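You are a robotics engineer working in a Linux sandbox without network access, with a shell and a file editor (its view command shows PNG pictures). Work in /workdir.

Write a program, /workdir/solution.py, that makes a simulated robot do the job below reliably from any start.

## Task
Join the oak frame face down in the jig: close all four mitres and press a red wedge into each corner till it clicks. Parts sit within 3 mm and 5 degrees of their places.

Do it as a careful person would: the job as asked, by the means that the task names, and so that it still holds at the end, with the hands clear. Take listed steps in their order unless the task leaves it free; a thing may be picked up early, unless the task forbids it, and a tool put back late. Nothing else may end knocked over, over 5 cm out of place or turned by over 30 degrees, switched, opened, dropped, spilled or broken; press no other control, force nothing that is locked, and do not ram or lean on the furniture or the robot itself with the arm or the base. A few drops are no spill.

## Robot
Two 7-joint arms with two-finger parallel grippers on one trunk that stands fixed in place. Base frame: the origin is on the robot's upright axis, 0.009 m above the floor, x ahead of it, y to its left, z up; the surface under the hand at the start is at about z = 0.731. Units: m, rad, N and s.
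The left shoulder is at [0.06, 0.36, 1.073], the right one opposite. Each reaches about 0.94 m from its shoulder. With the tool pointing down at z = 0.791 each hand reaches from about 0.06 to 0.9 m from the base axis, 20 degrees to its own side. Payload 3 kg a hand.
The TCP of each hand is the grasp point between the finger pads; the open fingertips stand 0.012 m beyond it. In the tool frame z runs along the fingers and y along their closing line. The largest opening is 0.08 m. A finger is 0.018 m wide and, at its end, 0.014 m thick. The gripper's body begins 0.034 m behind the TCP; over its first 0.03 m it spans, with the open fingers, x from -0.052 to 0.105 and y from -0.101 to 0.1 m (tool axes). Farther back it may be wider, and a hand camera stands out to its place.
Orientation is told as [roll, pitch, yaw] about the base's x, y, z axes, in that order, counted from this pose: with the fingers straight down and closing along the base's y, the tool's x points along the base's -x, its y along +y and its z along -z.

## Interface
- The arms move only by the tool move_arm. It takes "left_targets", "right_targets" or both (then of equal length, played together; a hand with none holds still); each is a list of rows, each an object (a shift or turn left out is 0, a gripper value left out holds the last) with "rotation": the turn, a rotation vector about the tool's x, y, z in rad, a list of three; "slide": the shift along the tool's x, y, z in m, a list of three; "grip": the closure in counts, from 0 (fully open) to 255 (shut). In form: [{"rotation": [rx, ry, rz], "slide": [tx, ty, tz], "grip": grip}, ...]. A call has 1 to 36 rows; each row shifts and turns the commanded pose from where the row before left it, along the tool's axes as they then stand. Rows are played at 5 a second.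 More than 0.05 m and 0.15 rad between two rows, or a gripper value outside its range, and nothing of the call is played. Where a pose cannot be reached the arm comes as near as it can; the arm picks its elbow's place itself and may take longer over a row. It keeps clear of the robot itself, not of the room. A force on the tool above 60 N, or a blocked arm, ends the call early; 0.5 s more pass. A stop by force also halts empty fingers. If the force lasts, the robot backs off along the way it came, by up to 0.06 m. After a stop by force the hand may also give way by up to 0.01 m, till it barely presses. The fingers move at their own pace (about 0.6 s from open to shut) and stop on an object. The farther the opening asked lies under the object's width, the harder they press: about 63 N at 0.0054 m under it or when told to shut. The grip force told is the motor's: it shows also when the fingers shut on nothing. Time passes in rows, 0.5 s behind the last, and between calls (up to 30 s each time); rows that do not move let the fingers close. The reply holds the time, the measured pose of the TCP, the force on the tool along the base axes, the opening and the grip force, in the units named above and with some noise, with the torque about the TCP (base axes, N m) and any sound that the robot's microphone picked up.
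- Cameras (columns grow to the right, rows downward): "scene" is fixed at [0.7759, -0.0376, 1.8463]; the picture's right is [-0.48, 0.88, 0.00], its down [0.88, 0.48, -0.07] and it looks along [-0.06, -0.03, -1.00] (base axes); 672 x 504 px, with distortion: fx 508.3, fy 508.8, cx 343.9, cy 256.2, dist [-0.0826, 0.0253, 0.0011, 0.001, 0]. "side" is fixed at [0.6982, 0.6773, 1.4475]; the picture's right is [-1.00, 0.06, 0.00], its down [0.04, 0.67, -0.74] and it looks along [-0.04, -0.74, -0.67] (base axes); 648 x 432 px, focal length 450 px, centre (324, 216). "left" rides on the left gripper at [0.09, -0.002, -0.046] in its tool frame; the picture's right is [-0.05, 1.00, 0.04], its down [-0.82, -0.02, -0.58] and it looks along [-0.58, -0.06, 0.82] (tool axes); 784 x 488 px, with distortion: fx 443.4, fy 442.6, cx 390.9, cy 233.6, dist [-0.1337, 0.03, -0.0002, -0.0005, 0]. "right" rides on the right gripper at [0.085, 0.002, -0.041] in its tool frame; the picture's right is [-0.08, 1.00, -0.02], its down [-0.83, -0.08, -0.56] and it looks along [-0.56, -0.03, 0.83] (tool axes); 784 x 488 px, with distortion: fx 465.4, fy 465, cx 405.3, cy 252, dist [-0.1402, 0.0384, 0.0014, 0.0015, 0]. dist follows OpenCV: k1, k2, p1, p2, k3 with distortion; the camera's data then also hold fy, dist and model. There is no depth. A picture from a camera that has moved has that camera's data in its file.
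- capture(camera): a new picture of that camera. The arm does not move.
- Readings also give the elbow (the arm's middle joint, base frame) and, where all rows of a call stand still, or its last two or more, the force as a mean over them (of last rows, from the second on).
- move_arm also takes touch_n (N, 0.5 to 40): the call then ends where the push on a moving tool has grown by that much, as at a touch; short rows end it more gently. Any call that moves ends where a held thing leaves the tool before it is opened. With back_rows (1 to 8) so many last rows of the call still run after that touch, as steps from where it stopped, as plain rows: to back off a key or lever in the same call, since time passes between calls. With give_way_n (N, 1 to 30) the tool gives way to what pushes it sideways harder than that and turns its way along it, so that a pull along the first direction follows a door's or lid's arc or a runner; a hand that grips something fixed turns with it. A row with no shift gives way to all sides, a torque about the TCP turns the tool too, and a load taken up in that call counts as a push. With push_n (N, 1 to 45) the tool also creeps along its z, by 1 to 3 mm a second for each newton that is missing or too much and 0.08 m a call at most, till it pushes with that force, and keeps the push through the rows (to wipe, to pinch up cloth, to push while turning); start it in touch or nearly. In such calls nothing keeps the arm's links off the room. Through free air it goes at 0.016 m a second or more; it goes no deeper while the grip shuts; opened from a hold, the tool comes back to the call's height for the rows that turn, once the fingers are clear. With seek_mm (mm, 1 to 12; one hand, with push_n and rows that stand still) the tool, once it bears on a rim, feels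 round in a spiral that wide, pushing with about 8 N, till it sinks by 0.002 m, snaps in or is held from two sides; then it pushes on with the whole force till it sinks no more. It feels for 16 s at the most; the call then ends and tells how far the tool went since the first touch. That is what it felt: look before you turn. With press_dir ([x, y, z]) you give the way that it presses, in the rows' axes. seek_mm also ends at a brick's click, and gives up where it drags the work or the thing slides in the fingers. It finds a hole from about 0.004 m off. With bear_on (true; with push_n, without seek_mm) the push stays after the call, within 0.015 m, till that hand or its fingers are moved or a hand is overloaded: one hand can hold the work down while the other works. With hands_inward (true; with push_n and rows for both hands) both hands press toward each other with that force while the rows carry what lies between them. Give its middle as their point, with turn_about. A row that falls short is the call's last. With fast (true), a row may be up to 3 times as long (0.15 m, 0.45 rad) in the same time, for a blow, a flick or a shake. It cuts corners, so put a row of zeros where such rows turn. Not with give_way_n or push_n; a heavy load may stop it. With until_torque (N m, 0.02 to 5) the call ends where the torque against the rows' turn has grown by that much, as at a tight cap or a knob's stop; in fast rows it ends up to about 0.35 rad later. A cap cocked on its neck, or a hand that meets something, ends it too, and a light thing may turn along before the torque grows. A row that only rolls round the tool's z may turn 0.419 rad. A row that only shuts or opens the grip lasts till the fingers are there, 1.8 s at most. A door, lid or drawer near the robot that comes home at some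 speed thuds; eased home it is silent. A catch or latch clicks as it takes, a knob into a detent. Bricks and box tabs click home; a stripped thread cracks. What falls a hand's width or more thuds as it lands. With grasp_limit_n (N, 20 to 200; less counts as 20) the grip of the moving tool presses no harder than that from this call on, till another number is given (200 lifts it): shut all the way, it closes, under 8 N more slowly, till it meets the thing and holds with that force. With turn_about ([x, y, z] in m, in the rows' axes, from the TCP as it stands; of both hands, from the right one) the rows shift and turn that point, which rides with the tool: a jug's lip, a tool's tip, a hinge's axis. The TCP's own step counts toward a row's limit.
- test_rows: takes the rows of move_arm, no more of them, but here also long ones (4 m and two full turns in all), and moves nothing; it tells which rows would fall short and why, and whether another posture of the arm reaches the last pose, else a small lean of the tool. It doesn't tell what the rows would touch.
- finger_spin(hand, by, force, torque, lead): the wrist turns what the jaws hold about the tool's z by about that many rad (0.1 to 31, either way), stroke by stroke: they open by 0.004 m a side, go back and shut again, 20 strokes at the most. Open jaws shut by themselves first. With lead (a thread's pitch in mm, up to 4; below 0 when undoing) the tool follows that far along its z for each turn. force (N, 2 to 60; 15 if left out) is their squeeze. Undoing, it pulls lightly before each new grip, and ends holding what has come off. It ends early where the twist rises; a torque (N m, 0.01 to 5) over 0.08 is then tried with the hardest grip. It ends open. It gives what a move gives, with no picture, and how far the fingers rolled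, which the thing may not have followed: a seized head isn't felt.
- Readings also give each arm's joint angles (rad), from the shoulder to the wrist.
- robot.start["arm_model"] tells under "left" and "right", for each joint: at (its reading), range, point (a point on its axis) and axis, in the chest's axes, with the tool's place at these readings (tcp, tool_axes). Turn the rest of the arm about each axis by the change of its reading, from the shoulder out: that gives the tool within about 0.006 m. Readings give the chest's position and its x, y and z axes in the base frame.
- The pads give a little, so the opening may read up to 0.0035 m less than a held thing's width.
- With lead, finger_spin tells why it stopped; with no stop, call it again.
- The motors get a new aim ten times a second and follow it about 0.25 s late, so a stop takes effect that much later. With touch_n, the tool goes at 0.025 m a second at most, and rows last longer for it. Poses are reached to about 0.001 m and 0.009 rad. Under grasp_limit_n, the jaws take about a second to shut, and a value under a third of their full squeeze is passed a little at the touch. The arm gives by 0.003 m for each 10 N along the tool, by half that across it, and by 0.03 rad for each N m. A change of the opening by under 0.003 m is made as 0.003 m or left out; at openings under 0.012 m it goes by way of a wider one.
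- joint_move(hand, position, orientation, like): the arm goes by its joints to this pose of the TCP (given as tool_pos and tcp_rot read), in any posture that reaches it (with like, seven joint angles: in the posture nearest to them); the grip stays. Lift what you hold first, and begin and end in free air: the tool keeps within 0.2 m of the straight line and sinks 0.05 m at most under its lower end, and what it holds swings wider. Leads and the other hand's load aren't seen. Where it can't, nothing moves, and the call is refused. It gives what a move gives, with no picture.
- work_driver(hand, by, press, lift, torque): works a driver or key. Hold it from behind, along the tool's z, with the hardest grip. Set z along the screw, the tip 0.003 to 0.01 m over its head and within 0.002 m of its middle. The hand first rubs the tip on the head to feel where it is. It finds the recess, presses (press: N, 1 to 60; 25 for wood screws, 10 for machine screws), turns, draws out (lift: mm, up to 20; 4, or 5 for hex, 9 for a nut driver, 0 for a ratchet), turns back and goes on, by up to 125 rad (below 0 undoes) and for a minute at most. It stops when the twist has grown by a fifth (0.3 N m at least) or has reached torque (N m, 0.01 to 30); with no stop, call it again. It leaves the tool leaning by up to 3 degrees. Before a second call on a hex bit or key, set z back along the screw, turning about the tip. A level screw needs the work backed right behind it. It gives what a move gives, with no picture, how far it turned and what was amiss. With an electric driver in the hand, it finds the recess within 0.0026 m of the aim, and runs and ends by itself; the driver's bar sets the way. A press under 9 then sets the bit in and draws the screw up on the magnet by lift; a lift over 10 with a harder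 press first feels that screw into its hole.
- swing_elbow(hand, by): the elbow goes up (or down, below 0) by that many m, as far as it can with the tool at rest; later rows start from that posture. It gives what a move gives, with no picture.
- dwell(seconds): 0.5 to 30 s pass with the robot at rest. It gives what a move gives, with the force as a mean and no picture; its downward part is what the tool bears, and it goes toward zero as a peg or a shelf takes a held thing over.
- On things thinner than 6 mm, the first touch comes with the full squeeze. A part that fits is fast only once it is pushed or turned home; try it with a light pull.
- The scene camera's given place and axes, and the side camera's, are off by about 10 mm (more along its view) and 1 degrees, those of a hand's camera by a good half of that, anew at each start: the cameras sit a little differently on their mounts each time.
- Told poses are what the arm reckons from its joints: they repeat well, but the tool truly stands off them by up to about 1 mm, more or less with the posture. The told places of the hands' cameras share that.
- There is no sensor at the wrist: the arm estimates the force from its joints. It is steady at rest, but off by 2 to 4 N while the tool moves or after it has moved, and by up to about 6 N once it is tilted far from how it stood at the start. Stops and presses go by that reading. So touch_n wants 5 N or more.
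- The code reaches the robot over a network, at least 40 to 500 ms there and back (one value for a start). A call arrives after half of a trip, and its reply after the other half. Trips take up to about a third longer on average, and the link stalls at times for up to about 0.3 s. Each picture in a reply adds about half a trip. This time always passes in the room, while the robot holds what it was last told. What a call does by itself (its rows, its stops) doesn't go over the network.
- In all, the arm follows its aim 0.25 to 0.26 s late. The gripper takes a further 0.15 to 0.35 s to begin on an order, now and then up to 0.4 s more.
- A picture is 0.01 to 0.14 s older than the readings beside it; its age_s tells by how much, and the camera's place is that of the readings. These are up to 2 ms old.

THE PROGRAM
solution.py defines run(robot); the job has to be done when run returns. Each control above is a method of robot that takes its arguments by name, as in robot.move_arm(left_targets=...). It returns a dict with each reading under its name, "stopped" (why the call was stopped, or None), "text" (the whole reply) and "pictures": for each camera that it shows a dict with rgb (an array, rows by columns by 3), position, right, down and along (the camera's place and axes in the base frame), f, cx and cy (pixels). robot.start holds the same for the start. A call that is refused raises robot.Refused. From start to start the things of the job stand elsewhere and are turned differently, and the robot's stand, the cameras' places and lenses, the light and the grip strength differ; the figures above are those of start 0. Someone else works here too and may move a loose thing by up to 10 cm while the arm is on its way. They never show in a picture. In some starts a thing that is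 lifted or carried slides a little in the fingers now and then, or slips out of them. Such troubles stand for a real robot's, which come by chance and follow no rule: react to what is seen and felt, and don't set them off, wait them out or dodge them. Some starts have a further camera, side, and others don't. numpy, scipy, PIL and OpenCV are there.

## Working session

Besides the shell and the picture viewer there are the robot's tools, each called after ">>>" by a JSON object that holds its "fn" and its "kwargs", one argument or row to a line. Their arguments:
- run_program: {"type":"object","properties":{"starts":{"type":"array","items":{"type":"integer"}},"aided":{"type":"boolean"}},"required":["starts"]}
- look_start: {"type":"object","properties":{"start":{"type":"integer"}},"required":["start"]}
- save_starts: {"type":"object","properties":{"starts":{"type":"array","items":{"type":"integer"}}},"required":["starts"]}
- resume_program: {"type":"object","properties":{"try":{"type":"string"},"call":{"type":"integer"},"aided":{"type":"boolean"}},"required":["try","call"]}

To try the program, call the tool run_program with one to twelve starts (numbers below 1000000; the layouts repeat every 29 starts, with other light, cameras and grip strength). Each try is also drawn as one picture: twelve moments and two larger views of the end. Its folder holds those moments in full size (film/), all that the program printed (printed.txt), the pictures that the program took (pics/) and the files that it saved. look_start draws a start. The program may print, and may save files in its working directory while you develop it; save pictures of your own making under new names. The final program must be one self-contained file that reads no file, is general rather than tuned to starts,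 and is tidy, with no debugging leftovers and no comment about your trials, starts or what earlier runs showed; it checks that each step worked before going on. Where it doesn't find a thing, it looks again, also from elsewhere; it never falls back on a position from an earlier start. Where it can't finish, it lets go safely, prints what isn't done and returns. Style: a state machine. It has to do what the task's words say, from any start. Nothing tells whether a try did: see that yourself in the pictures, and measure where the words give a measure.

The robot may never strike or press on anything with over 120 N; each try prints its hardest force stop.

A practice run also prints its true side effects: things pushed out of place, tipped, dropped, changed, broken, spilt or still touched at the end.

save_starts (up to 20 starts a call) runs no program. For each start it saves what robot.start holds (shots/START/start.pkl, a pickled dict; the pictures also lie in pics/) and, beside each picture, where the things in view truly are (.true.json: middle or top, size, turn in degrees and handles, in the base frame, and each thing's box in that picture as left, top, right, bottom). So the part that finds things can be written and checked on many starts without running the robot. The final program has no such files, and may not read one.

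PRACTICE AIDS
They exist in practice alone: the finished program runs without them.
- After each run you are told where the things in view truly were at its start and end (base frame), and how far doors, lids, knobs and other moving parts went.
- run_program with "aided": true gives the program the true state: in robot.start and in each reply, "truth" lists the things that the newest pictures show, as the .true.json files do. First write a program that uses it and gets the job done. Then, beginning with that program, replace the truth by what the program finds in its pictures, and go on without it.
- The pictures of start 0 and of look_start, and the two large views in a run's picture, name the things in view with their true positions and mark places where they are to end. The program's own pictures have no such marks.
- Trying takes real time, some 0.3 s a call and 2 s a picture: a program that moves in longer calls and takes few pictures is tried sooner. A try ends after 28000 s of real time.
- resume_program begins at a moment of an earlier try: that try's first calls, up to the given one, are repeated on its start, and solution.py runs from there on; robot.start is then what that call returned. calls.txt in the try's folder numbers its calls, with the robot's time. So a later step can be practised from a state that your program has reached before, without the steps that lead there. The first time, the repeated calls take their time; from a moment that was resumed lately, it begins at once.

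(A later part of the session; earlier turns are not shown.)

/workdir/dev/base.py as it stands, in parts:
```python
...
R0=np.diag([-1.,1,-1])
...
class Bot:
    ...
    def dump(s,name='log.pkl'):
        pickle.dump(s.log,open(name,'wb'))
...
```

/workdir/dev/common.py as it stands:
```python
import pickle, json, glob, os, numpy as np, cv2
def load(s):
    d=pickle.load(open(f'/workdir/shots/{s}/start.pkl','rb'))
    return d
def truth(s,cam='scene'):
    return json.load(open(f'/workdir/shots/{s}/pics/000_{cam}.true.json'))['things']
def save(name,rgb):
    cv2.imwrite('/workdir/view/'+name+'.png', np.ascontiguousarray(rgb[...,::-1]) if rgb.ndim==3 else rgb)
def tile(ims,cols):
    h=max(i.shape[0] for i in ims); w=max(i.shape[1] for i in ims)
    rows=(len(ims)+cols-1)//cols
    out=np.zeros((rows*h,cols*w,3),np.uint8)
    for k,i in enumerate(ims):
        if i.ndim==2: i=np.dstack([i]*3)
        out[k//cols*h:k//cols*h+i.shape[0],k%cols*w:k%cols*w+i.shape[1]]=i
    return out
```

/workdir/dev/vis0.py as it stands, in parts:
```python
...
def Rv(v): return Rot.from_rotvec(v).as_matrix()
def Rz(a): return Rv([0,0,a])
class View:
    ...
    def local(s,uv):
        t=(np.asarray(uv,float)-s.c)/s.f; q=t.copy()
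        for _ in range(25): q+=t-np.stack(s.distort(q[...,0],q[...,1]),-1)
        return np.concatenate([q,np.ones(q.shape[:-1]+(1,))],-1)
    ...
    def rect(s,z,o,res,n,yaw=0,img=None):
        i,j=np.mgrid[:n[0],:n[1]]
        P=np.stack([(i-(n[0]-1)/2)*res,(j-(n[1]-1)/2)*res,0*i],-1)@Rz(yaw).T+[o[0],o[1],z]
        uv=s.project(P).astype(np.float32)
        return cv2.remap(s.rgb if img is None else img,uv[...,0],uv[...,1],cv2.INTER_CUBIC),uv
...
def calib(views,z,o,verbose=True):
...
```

```bash
cd /workdir/dev && cat > cal1.py <<'EOF'
from vis0 import *
import sys
np.set_printoptions(suppress=True,linewidth=200,precision=2)
R00=np.diag([-1.,1,-1])
def fk(m,q):
    T=np.eye(3); t=np.zeros(3); A=[];P=[]
    for p,a,d in zip(np.array(m['point']),np.array(m['axis']),np.array(q)-m['at']):
        a=T@a; p=T@p+t; A.append(a); P.append(p+[0,0,1.073]); R=Rv(a/np.linalg.norm(a)*d); T=R@T; t=R@(t-p)+p
    return np.array(P),np.array(A),T@m['tcp']+t+[0,0,1.073]
out={}
for s in (6,35):
  L=pickle.load(open(f'../runs/005_start{s}/log.pkl','rb'))
  for h in ('right','left'):
    D=[d for d in L if d['cam']==h and d['tag'] in('jig','jigagain','near','corner')]
    V=[View(d['pictures'][h]) for d in D]
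    x,M=calib(V,.74,(.52,-.15),verbose=False)
    A=M[:,0].astype(int);B=M[:,1].astype(int)
    la=V[0].local(M[:,2:4]); lb=V[0].local(M[:,4:6])
    P0=np.array([v.p0 for v in V]); R0=np.array([v.R0 for v in V])
    m=load(s)['arm_model'][h]
    F=[fk(m,d['read'][h+'_joint angles']) for d in D]
    Jw=np.array([f[1].T for f in F]); Jv=np.array([np.cross(f[1],p-f[0]).T for f,p in zip(F,P0)])
    Rt=Rot.from_euler('xyz',D[0]['read'][h+'_tcp_rot']).as_matrix()@R00
    C=Rt.T@R0[0]
    print(s,h,len(M))
    for mode in ('plain','f','joint','joint+f','free','tilt'):
        def res(x):
            P=P0+R0@x[:3]; R=R0@Rv(x[3:6]); k=np.ones(3); pr=[]
            if 'f' in mode and mode!='free': k=np.array([1+x[7],1+x[7],1])
            if 'joint' in mode: P=P+Jv@x[8:15]; R=Rv(Jw@x[8:15])@R; pr=x[8:15]*.2
            if mode=='free': P=P+x[15:].reshape(-1,3); pr=x[15:]*.5
            n=np.array([x[8],x[9],1]) if mode=='tilt' else np.array([0,0,1])
            def hit(I,l):
                d=np.einsum('nij,nj->ni',R[I],l*k); return P[I,:2]+d[:,:2]*((x[6]-(P[I]-[.52,-.15,0])@n)/(d@n))[:,None]
            return np.r_[(hit(A,la)-hit(B,lb)).ravel(),pr]
        r=least_squares(res,np.r_[x,np.zeros(8+(3*len(V) if mode=='free' else 0))],loss='cauchy',f_scale=.0003,x_scale=.01)
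        e=res(r.x)[:2*len(M)].reshape(-1,2)
        print('  ',mode,'tool',C@r.x[:3]*1000,r.x[3:15]*1000,'med %.3f'%(np.median(np.linalg.norm(e,axis=1))*1000))
        if mode=='free':
            print((r.x[15:].reshape(-1,3)*1000).T)
        out[s,h,mode]=r.x
    k=(A==7)&(B==8); print('settle',np.median(e[k],0)*1000,P0[8]-P0[7])
pickle.dump(out,open('cal1.pkl','wb'))
EOF
time python3 cal1.py; python3 -c "
from common import *
L=pickle.load(open('../runs/005_start35/log.pkl','rb'))
save('a',tile([d['pictures'][d['cam']]['rgb'] for d in L if d['tag'] in ('finger','touch')],2))
save('b',tile([cv2.resize(d['pictures'][d['cam']]['rgb'][120:360,260:520],None,fx=2,fy=2,interpolation=cv2.INTER_CUBIC) for d in L if d['tag'] in ('end','wedge')],4))
"
```

```text
6 right 4456
   plain tool [ 0.08 -2.54 -0.89] [ -7.08  10.57  -1.6  741.86   0.     0.     0.     0.     0.     0.     0.     0.  ] med 0.738
   f tool [-0.33 -2.57 -0.41] [ -6.86  10.52  -1.58 741.86   2.18   0.     0.     0.     0.     0.     0.     0.  ] med 0.743
   joint tool [ 0.14 -4.81 -0.95] [    -6.67     25.81    -20.71    742.07 -24807.07      0.95     -0.88      4.39      0.46     -3.5       1.1      28.27] med 0.572
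   joint+f tool [-0.11 -4.49 -0.62] [ -6.68  23.61 -17.7  742.02   1.7   11.37  -1.15   4.26   0.92  -3.46   0.74  24.51] med 0.570
   free tool [-0.91 -2.36 -0.14] [ -7.33   9.53  -0.78 742.64   5.13  -1.26   6.69  12.99  11.71  -6.84 -12.57   9.78] med 0.164
[[-0.5  -0.61 -0.03 -0.41 -0.24 -0.73 -0.9  -0.03 -0.24  0.11  0.76 -0.03  0.28 -0.04  0.67 -0.01 -0.02  1.    0.7   0.47  0.31]
 [-0.9  -0.75 -0.28  0.75 -0.84 -0.09 -1.21 -0.05 -0.3   0.04 -0.25 -0.01 -0.08 -0.43  0.46  1.29  0.8   0.63  0.98  0.52  0.45]
 [-0.1  -0.34 -0.28 -0.12 -0.27 -0.59 -0.16 -0.43 -0.3   0.19  0.26 -0.16  0.1   1.12  0.11  0.08  0.99  0.89  0.27  0.11  0.31]]
   tilt tool [ 0.09 -2.54 -0.89] [    -7.11     10.56     -1.61    741.87 -27452.59     -0.18     -0.03      0.        0.        0.        0.        0.  ] med 0.739
settle [-0.16 -0.33] [ 0. -0. -0.]
6 left 2594
   plain tool [-4.24  1.11  6.86] [ -7.81   3.16  10.37 741.71   0.     0.     0.     0.     0.     0.     0.     0.  ] med 0.561
   f tool [-3.73  1.13  6.33] [ -8.2    2.93  10.9  741.59  -2.88   0.     0.     0.     0.     0.     0.     0.  ] med 0.561
   joint tool [-4.39  0.94  6.86] [      -7.65        3.33       10.65      741.61 -1481488.55       35.72        0.3        -0.69       -0.44        0.42        0.01        0.08] med 0.557
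   joint+f tool [-3.95  1.27  6.38] [ -7.86   2.21  12.57 741.74  -3.23   0.27   0.14  -0.64  -0.38   0.85   0.07   1.22] med 0.550
   free tool [-5.2   1.88  7.07] [ -6.14   1.05  13.18 742.3    5.55 -14.75 -21.89 -17.33   5.6   -5.08  10.01  -4.55] med 0.138
[[-0.36 -0.28  0.06  0.15 -0.12 -0.25 -0.22  0.07 -0.46  0.52  0.29  0.45  0.42 -0.5   0.29]
 [ 0.27  0.24  0.21 -0.14 -0.1  -0.25 -0.02 -0.13 -0.19  0.88  0.9   0.84 -0.15 -0.88 -0.41]
 [-0.13 -0.25 -0.29 -0.2  -0.12  0.07 -0.31 -0.07 -0.2   0.19  0.27  0.09  0.49  1.48  0.7 ]]
   tilt tool [-4.35  1.11  6.69] [     -7.3        3.24      10.2      741.67 -448823.51       1.87      -0.04       0.         0.         0.         0.         0.  ] med 0.547
settle [-0.49 -0.05] [ 0.  0. -0.]
35 right 4309
   plain tool [-0.82  0.73 12.13] [  2.09  -1.8    3.97 742.92   0.     0.     0.     0.     0.     0.     0.     0.  ] med 0.249
   f tool [-0.62  0.68 11.91] [  1.92  -1.69   3.94 742.92  -1.18   0.     0.     0.     0.     0.     0.     0.  ] med 0.246
   joint tool [-0.73  0.7  12.11] [    1.94    -1.84     3.95   743.19 18575.58    12.39    -0.85    -1.19    -0.23    -0.16     0.01     0.14] med 0.219
   joint+f tool [-0.55  0.66 11.86] [  1.81  -1.78   3.86 743.24  -1.32  10.91  -0.72  -1.15  -0.44  -0.13   0.26   0.15] med 0.214
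   free tool [-1.08  0.78 12.27] [  2.33  -1.86   3.7  742.99   1.91   2.28  -0.94  -1.13  -1.6    5.92   4.34  -2.65] med 0.086
[[ 0.01 -0.05 -0.04  0.1  -0.32 -0.34 -0.49  0.12  0.12  0.24  0.24  0.04 -0.29  0.08  0.1  -0.12 -0.   -0.06  0.15  0.04  0.16]
 [ 0.09 -0.24  0.08  0.1   0.03  0.15 -0.08 -0.08 -0.14 -0.04  0.03  0.04 -0.02 -0.22  0.06 -0.07 -0.03  0.22  0.05  0.03  0.01]
 [ 0.12 -0.28 -0.02 -0.03 -0.36 -0.22 -0.37 -0.23 -0.25  0.05  0.11  0.25  0.31  0.39  0.18  0.14  0.3   0.22 -0.03 -0.15 -0.15]]
   tilt tool [-0.85  0.71 12.13] [    2.2     -1.73     4.01   742.79 -6687.2      1.6     -0.04     0.       0.       0.       0.       0.  ] med 0.240
settle [ 0.01 -0.04] [ 0.  0. -0.]
35 left 2226
   plain tool [-0.06  0.15  4.  ] [ -8.06  -1.33  -6.77 743.41   0.     0.     0.     0.     0.     0.     0.     0.  ] med 0.206
   f tool [0.36 0.18 3.43] [ -8.3   -1.53  -6.36 743.37  -2.53   0.     0.     0.     0.     0.     0.     0.  ] med 0.192
   joint tool [0.34 7.04 4.53] [ -8.86 -39.68  57.99 742.58 991.15 -48.84  -0.05  -0.53   0.46   0.38   0.26  74.56] med 0.181
   joint+f tool [0.5  5.25 3.88] [ -8.78 -29.78  41.35 742.89  -2.   -38.12   0.08  -0.55   0.24   0.42   0.32  55.03] med 0.177
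   free tool [-0.36  0.48  3.86] [  -7.26   -2.47   -5.58  743.7    20.76  495.45  133.63 -136.16   -0.25   25.77 -330.88  384.48] med 0.089
[[ 0.1  -0.01 -0.12 -0.08  0.02  0.06 -0.11 -0.04 -0.02  0.08  0.07  0.01 -0.01 -0.18  0.27]
 [ 0.13 -0.17  0.16  0.03 -0.2  -0.36 -0.13  0.01  0.03  0.15  0.28  0.17 -0.06  0.06 -0.16]
 [-0.23  0.05 -0.21 -0.09 -0.06 -0.1  -0.09 -0.03 -0.05  0.02  0.06  0.07  0.22  0.28  0.2 ]]
   tilt tool [-0.06  0.16  4.01] [  -8.08   -1.35   -6.74  743.44 9665.55   -0.11    0.61    0.      0.      0.      0.      0.  ] med 0.201
settle [0.01 0.02] [-0. -0.  0.]
real	0m21.003s
user	0m25.977s
sys	0m1.617s
```

View /workdir/view/a.png

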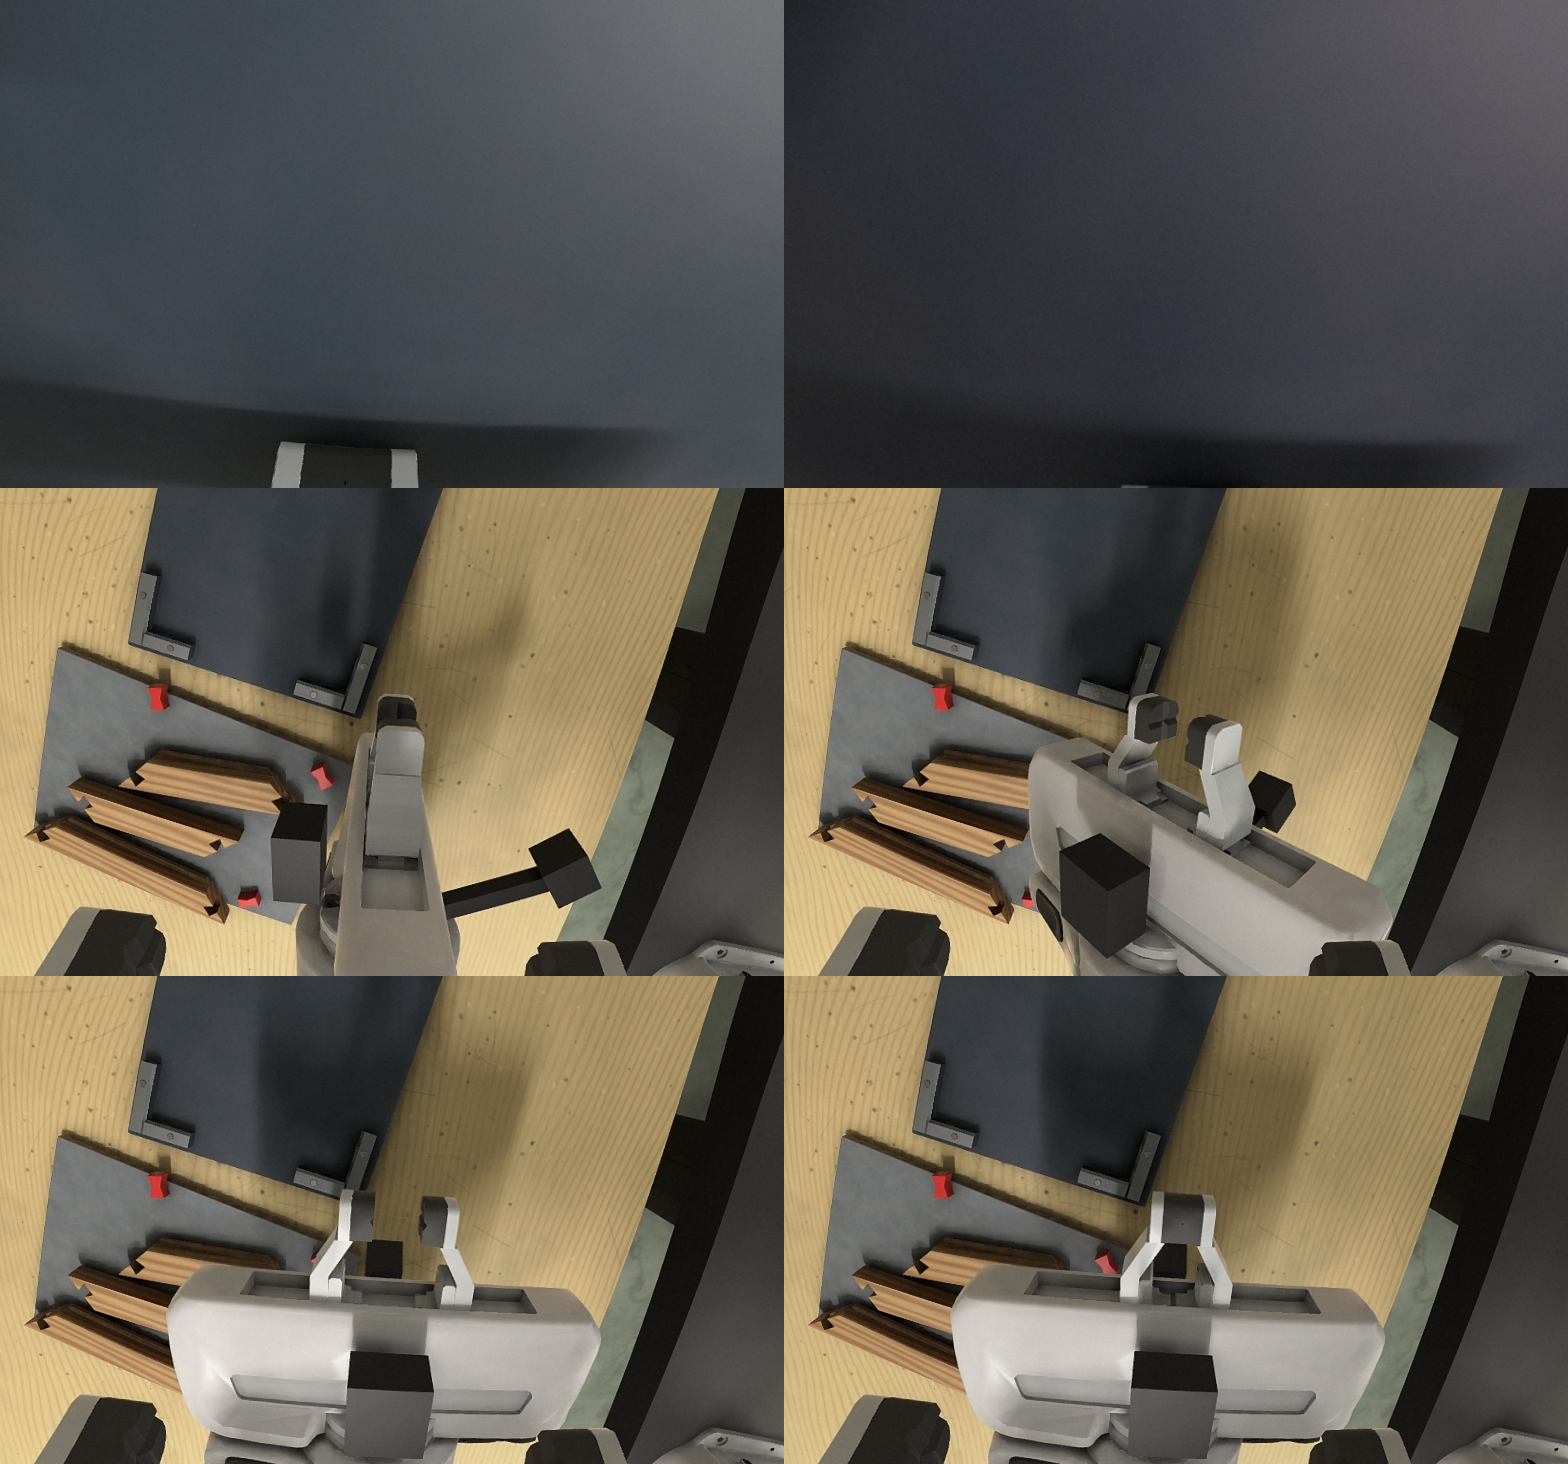

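View /workdir/view/b.png

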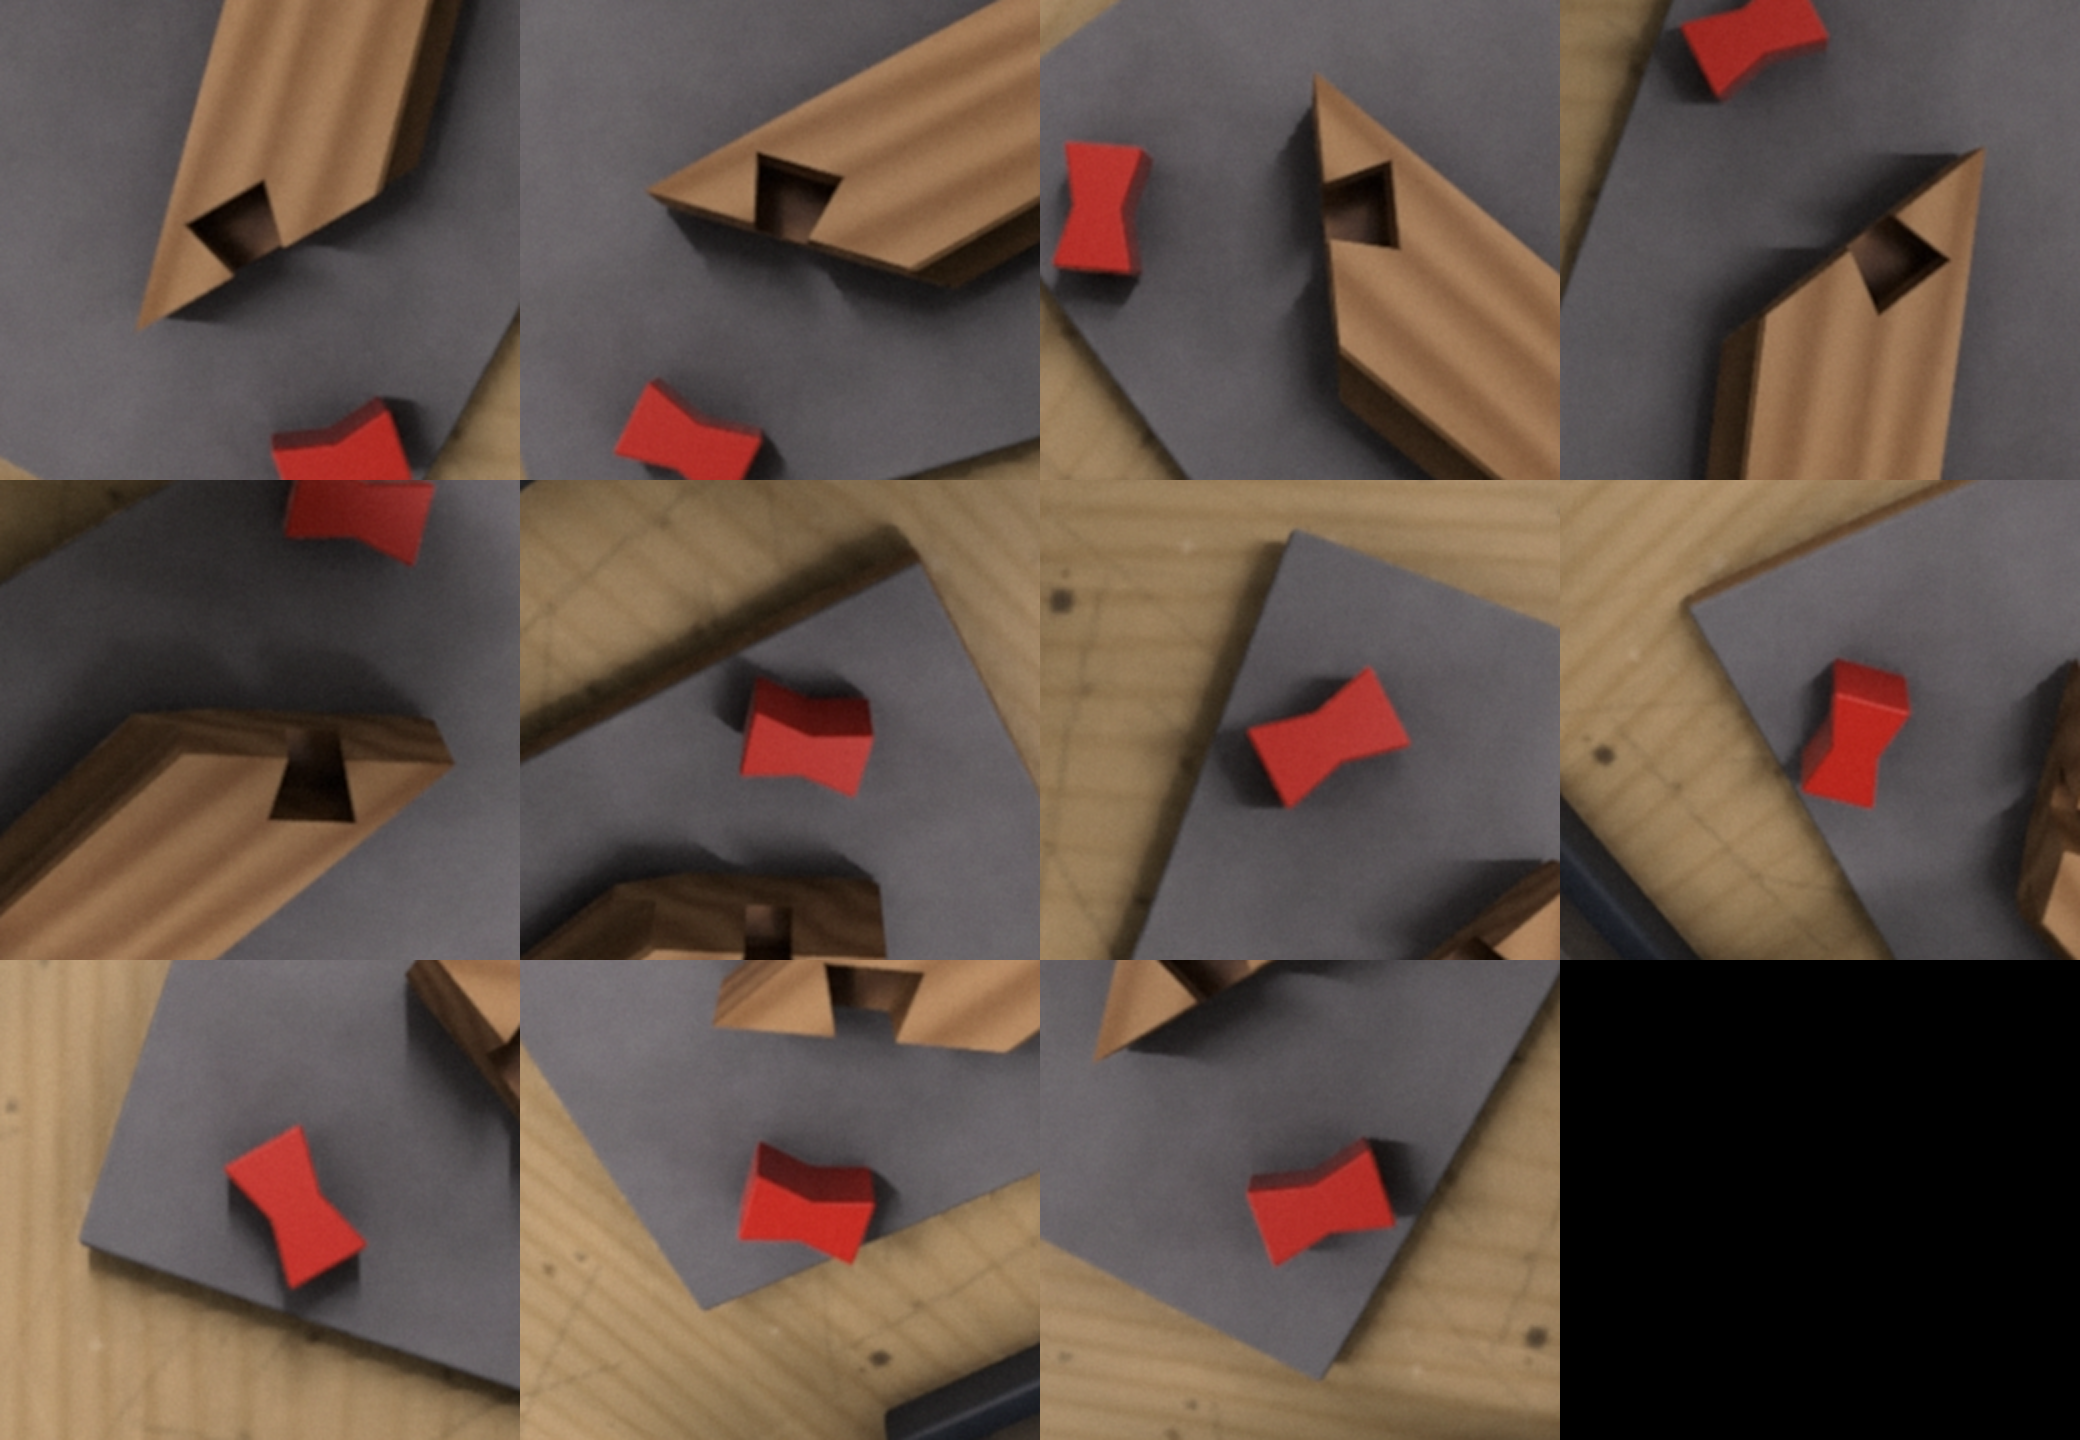

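```bash
cd /workdir/dev && cat > meas.py <<'EOF'
from vis0 import *
C=pickle.load(open('cal1.pkl','rb'))
L=pickle.load(open('../runs/005_start35/log.pkl','rb'))
def views(h,tags): return [View(d['pictures'][h],C[35,h,'plain']) for d in L if d['cam']==h and d['tag'] in tags]
def grid(im,res,step):
    im=im.copy(); n=im.shape
    for ax in (0,1):
        for k in range(-40,41):
            c=int(round((n[ax]-1)/2+k*step/res))
            if 0<=c<n[ax]:
                if ax==0: im[c,::3]=(0,255,255) if k else (0,255,0)
                else: im[::3,c]=(0,255,255) if k else (0,255,0)
    return im
if __name__=='__main__':
    ims=[]
    yaw=np.radians(175); c=np.array([.647,.067,0])+Rz(yaw)@[.065,0,0]
    for v in views('left',['end'])[:4]: ims.append(grid(v.rect(.7745,c,.0001,(600,500),yaw)[0],.0001,.005))
    for v in views('left',['wedge'])[:4]: ims.append(grid(v.rect(.7655,(.548,.057),.0001,(600,500),np.radians(75+45))[0],.0001,.005))
    yaw=np.radians(76); c=np.array([.587,-.147,0])+Rz(yaw)@[-.1,.075,0]
    for v in views('right',['corner'])[:4]: ims.append(grid(v.rect(.769,c,.00016,(600,500),yaw)[0],.00016,.01))
    save('a',tile(ims,4))
EOF
python3 meas.py
```

```text
(no output)
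```

View /workdir/view/a.png

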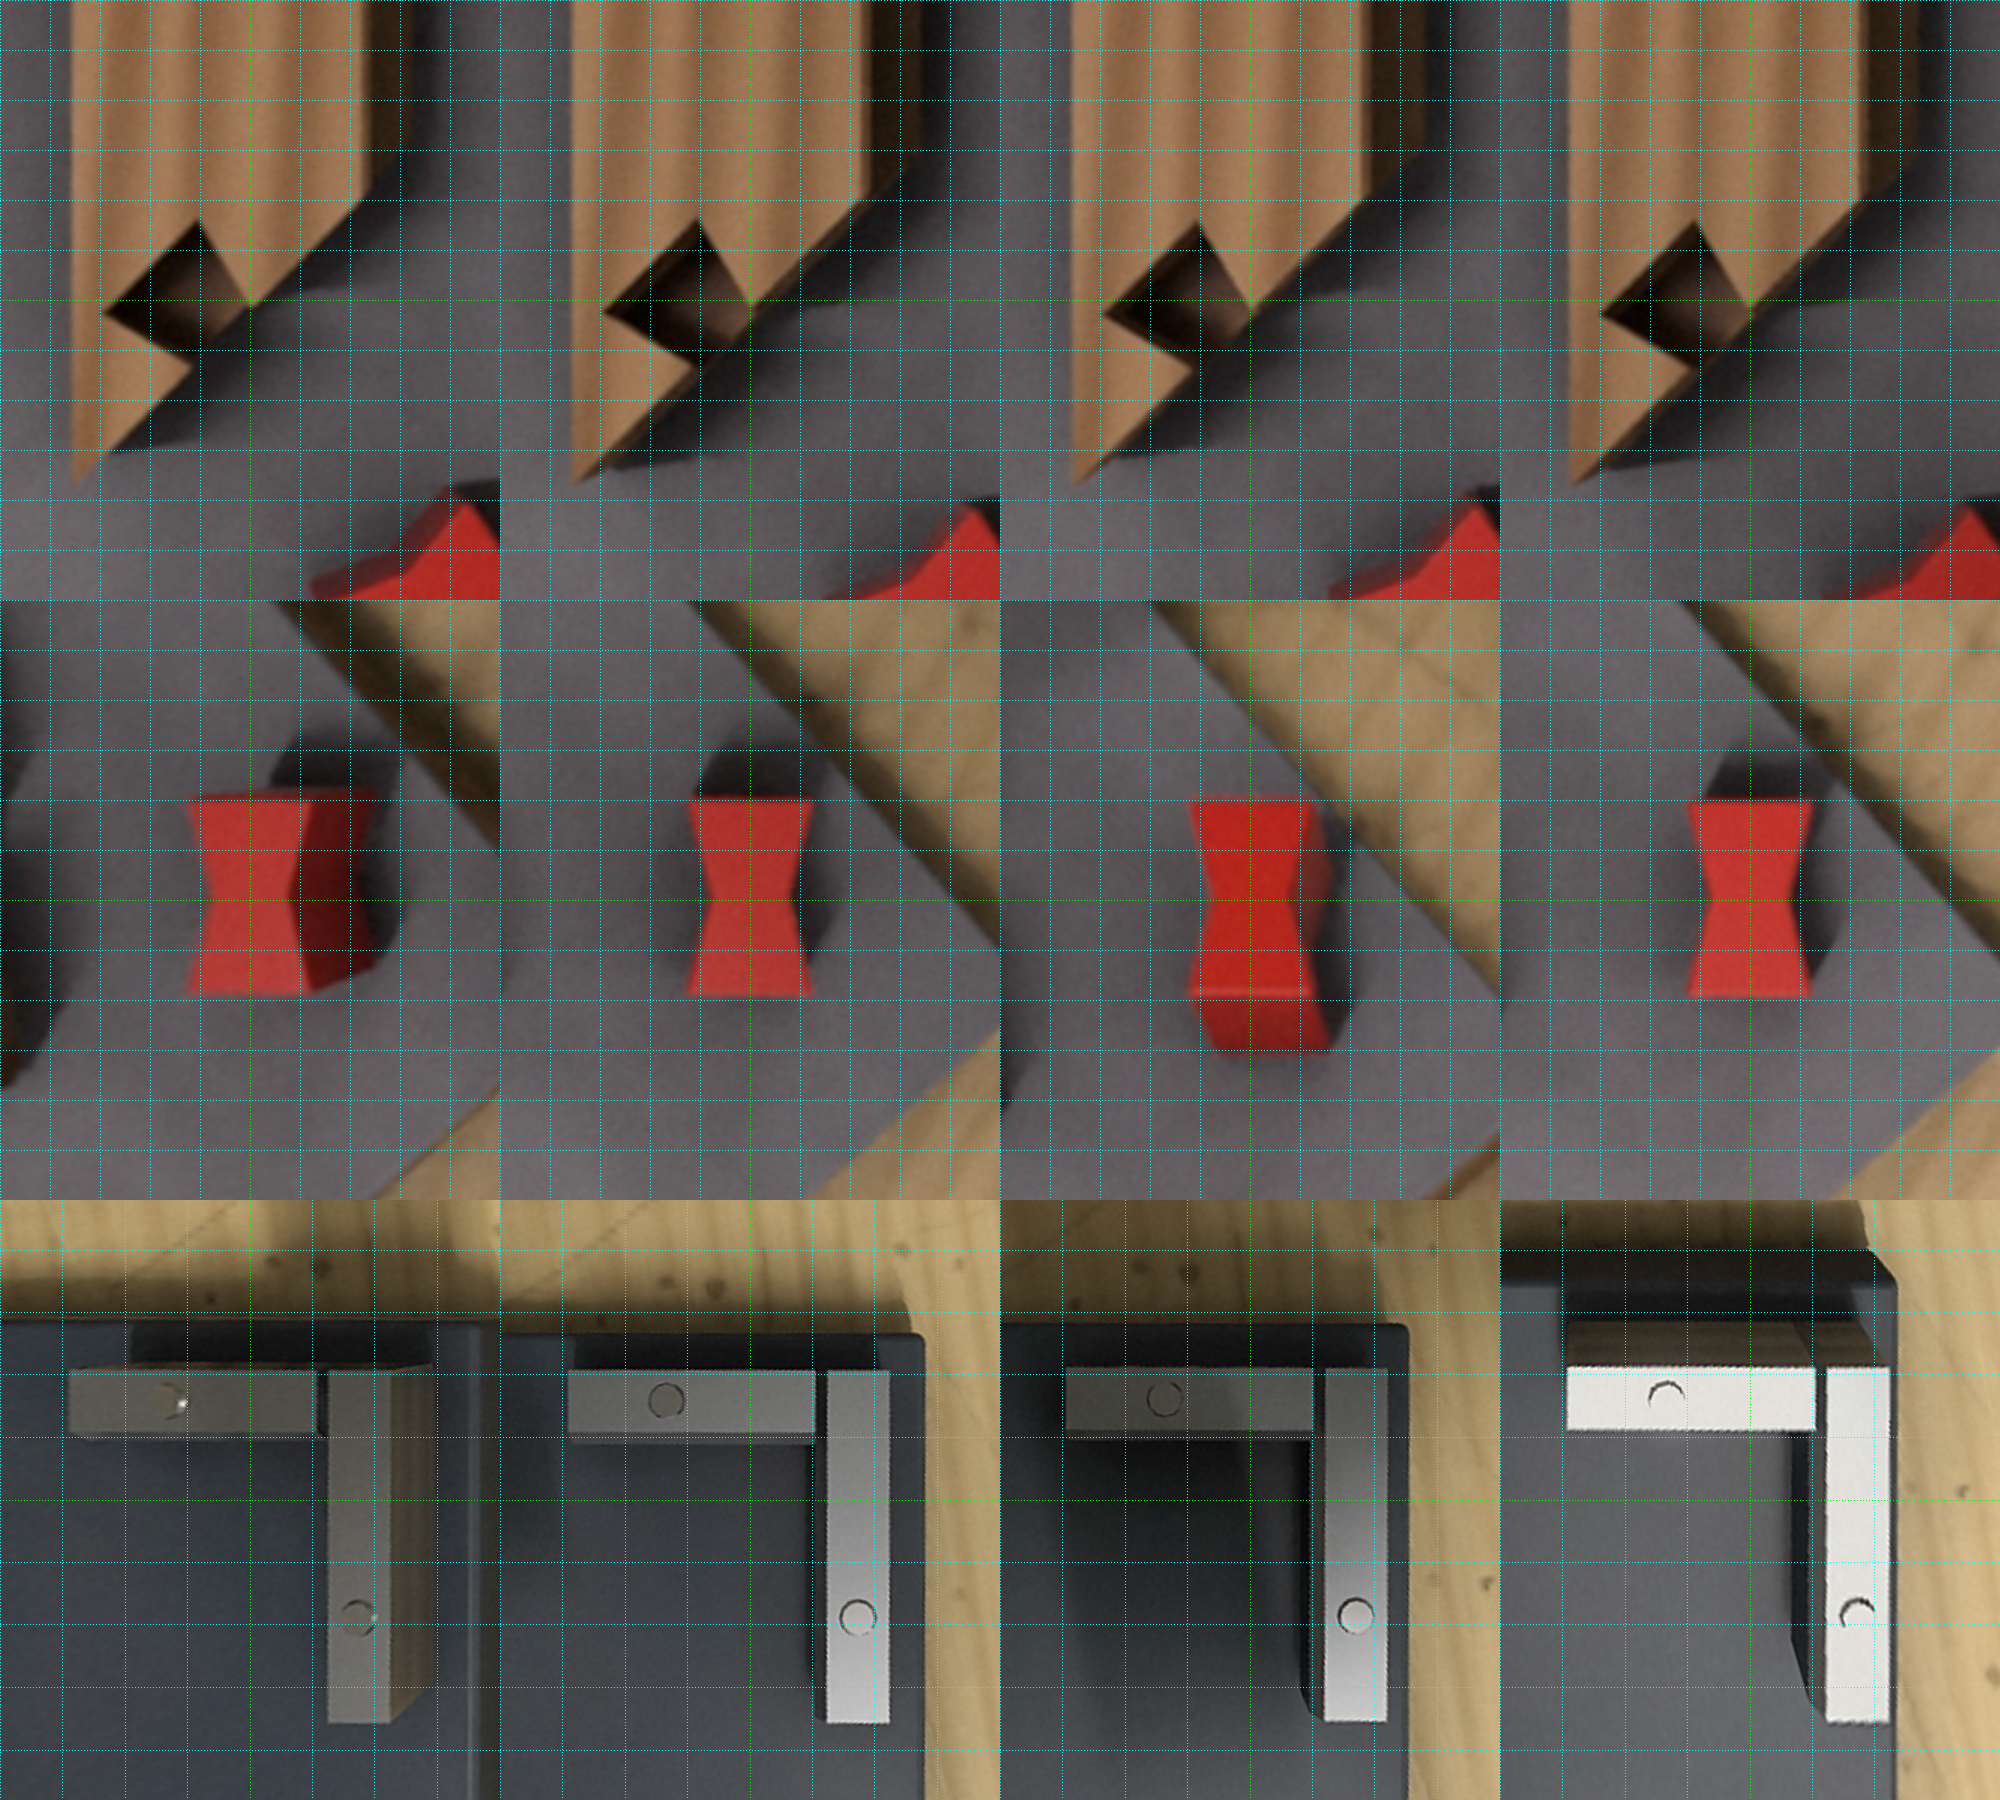

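```bash
cd /workdir/dev && python3 -c "
from vis0 import *
from meas import grid
ims=[]
for s in range(29):
    d=load(s); v=View(d['pictures']['scene'])
    im=grid(v.rect(.74,(.6,-.1),.004,(280,400))[0],.004,.1)
    cv2.putText(im,str(s),(5,20),0,.7,(255,0,0),2); ims.append(im)
save('a',tile(ims,5))
save('b',tile([cv2.resize(load(s)['pictures']['side']['rgb'],None,fx=.75,fy=.75,interpolation=cv2.INTER_AREA) for s in (1,2,3,4,5,7,10,12,13,15,16,19,21,24,26,28)],4))
"
```

```text
(no output)
```

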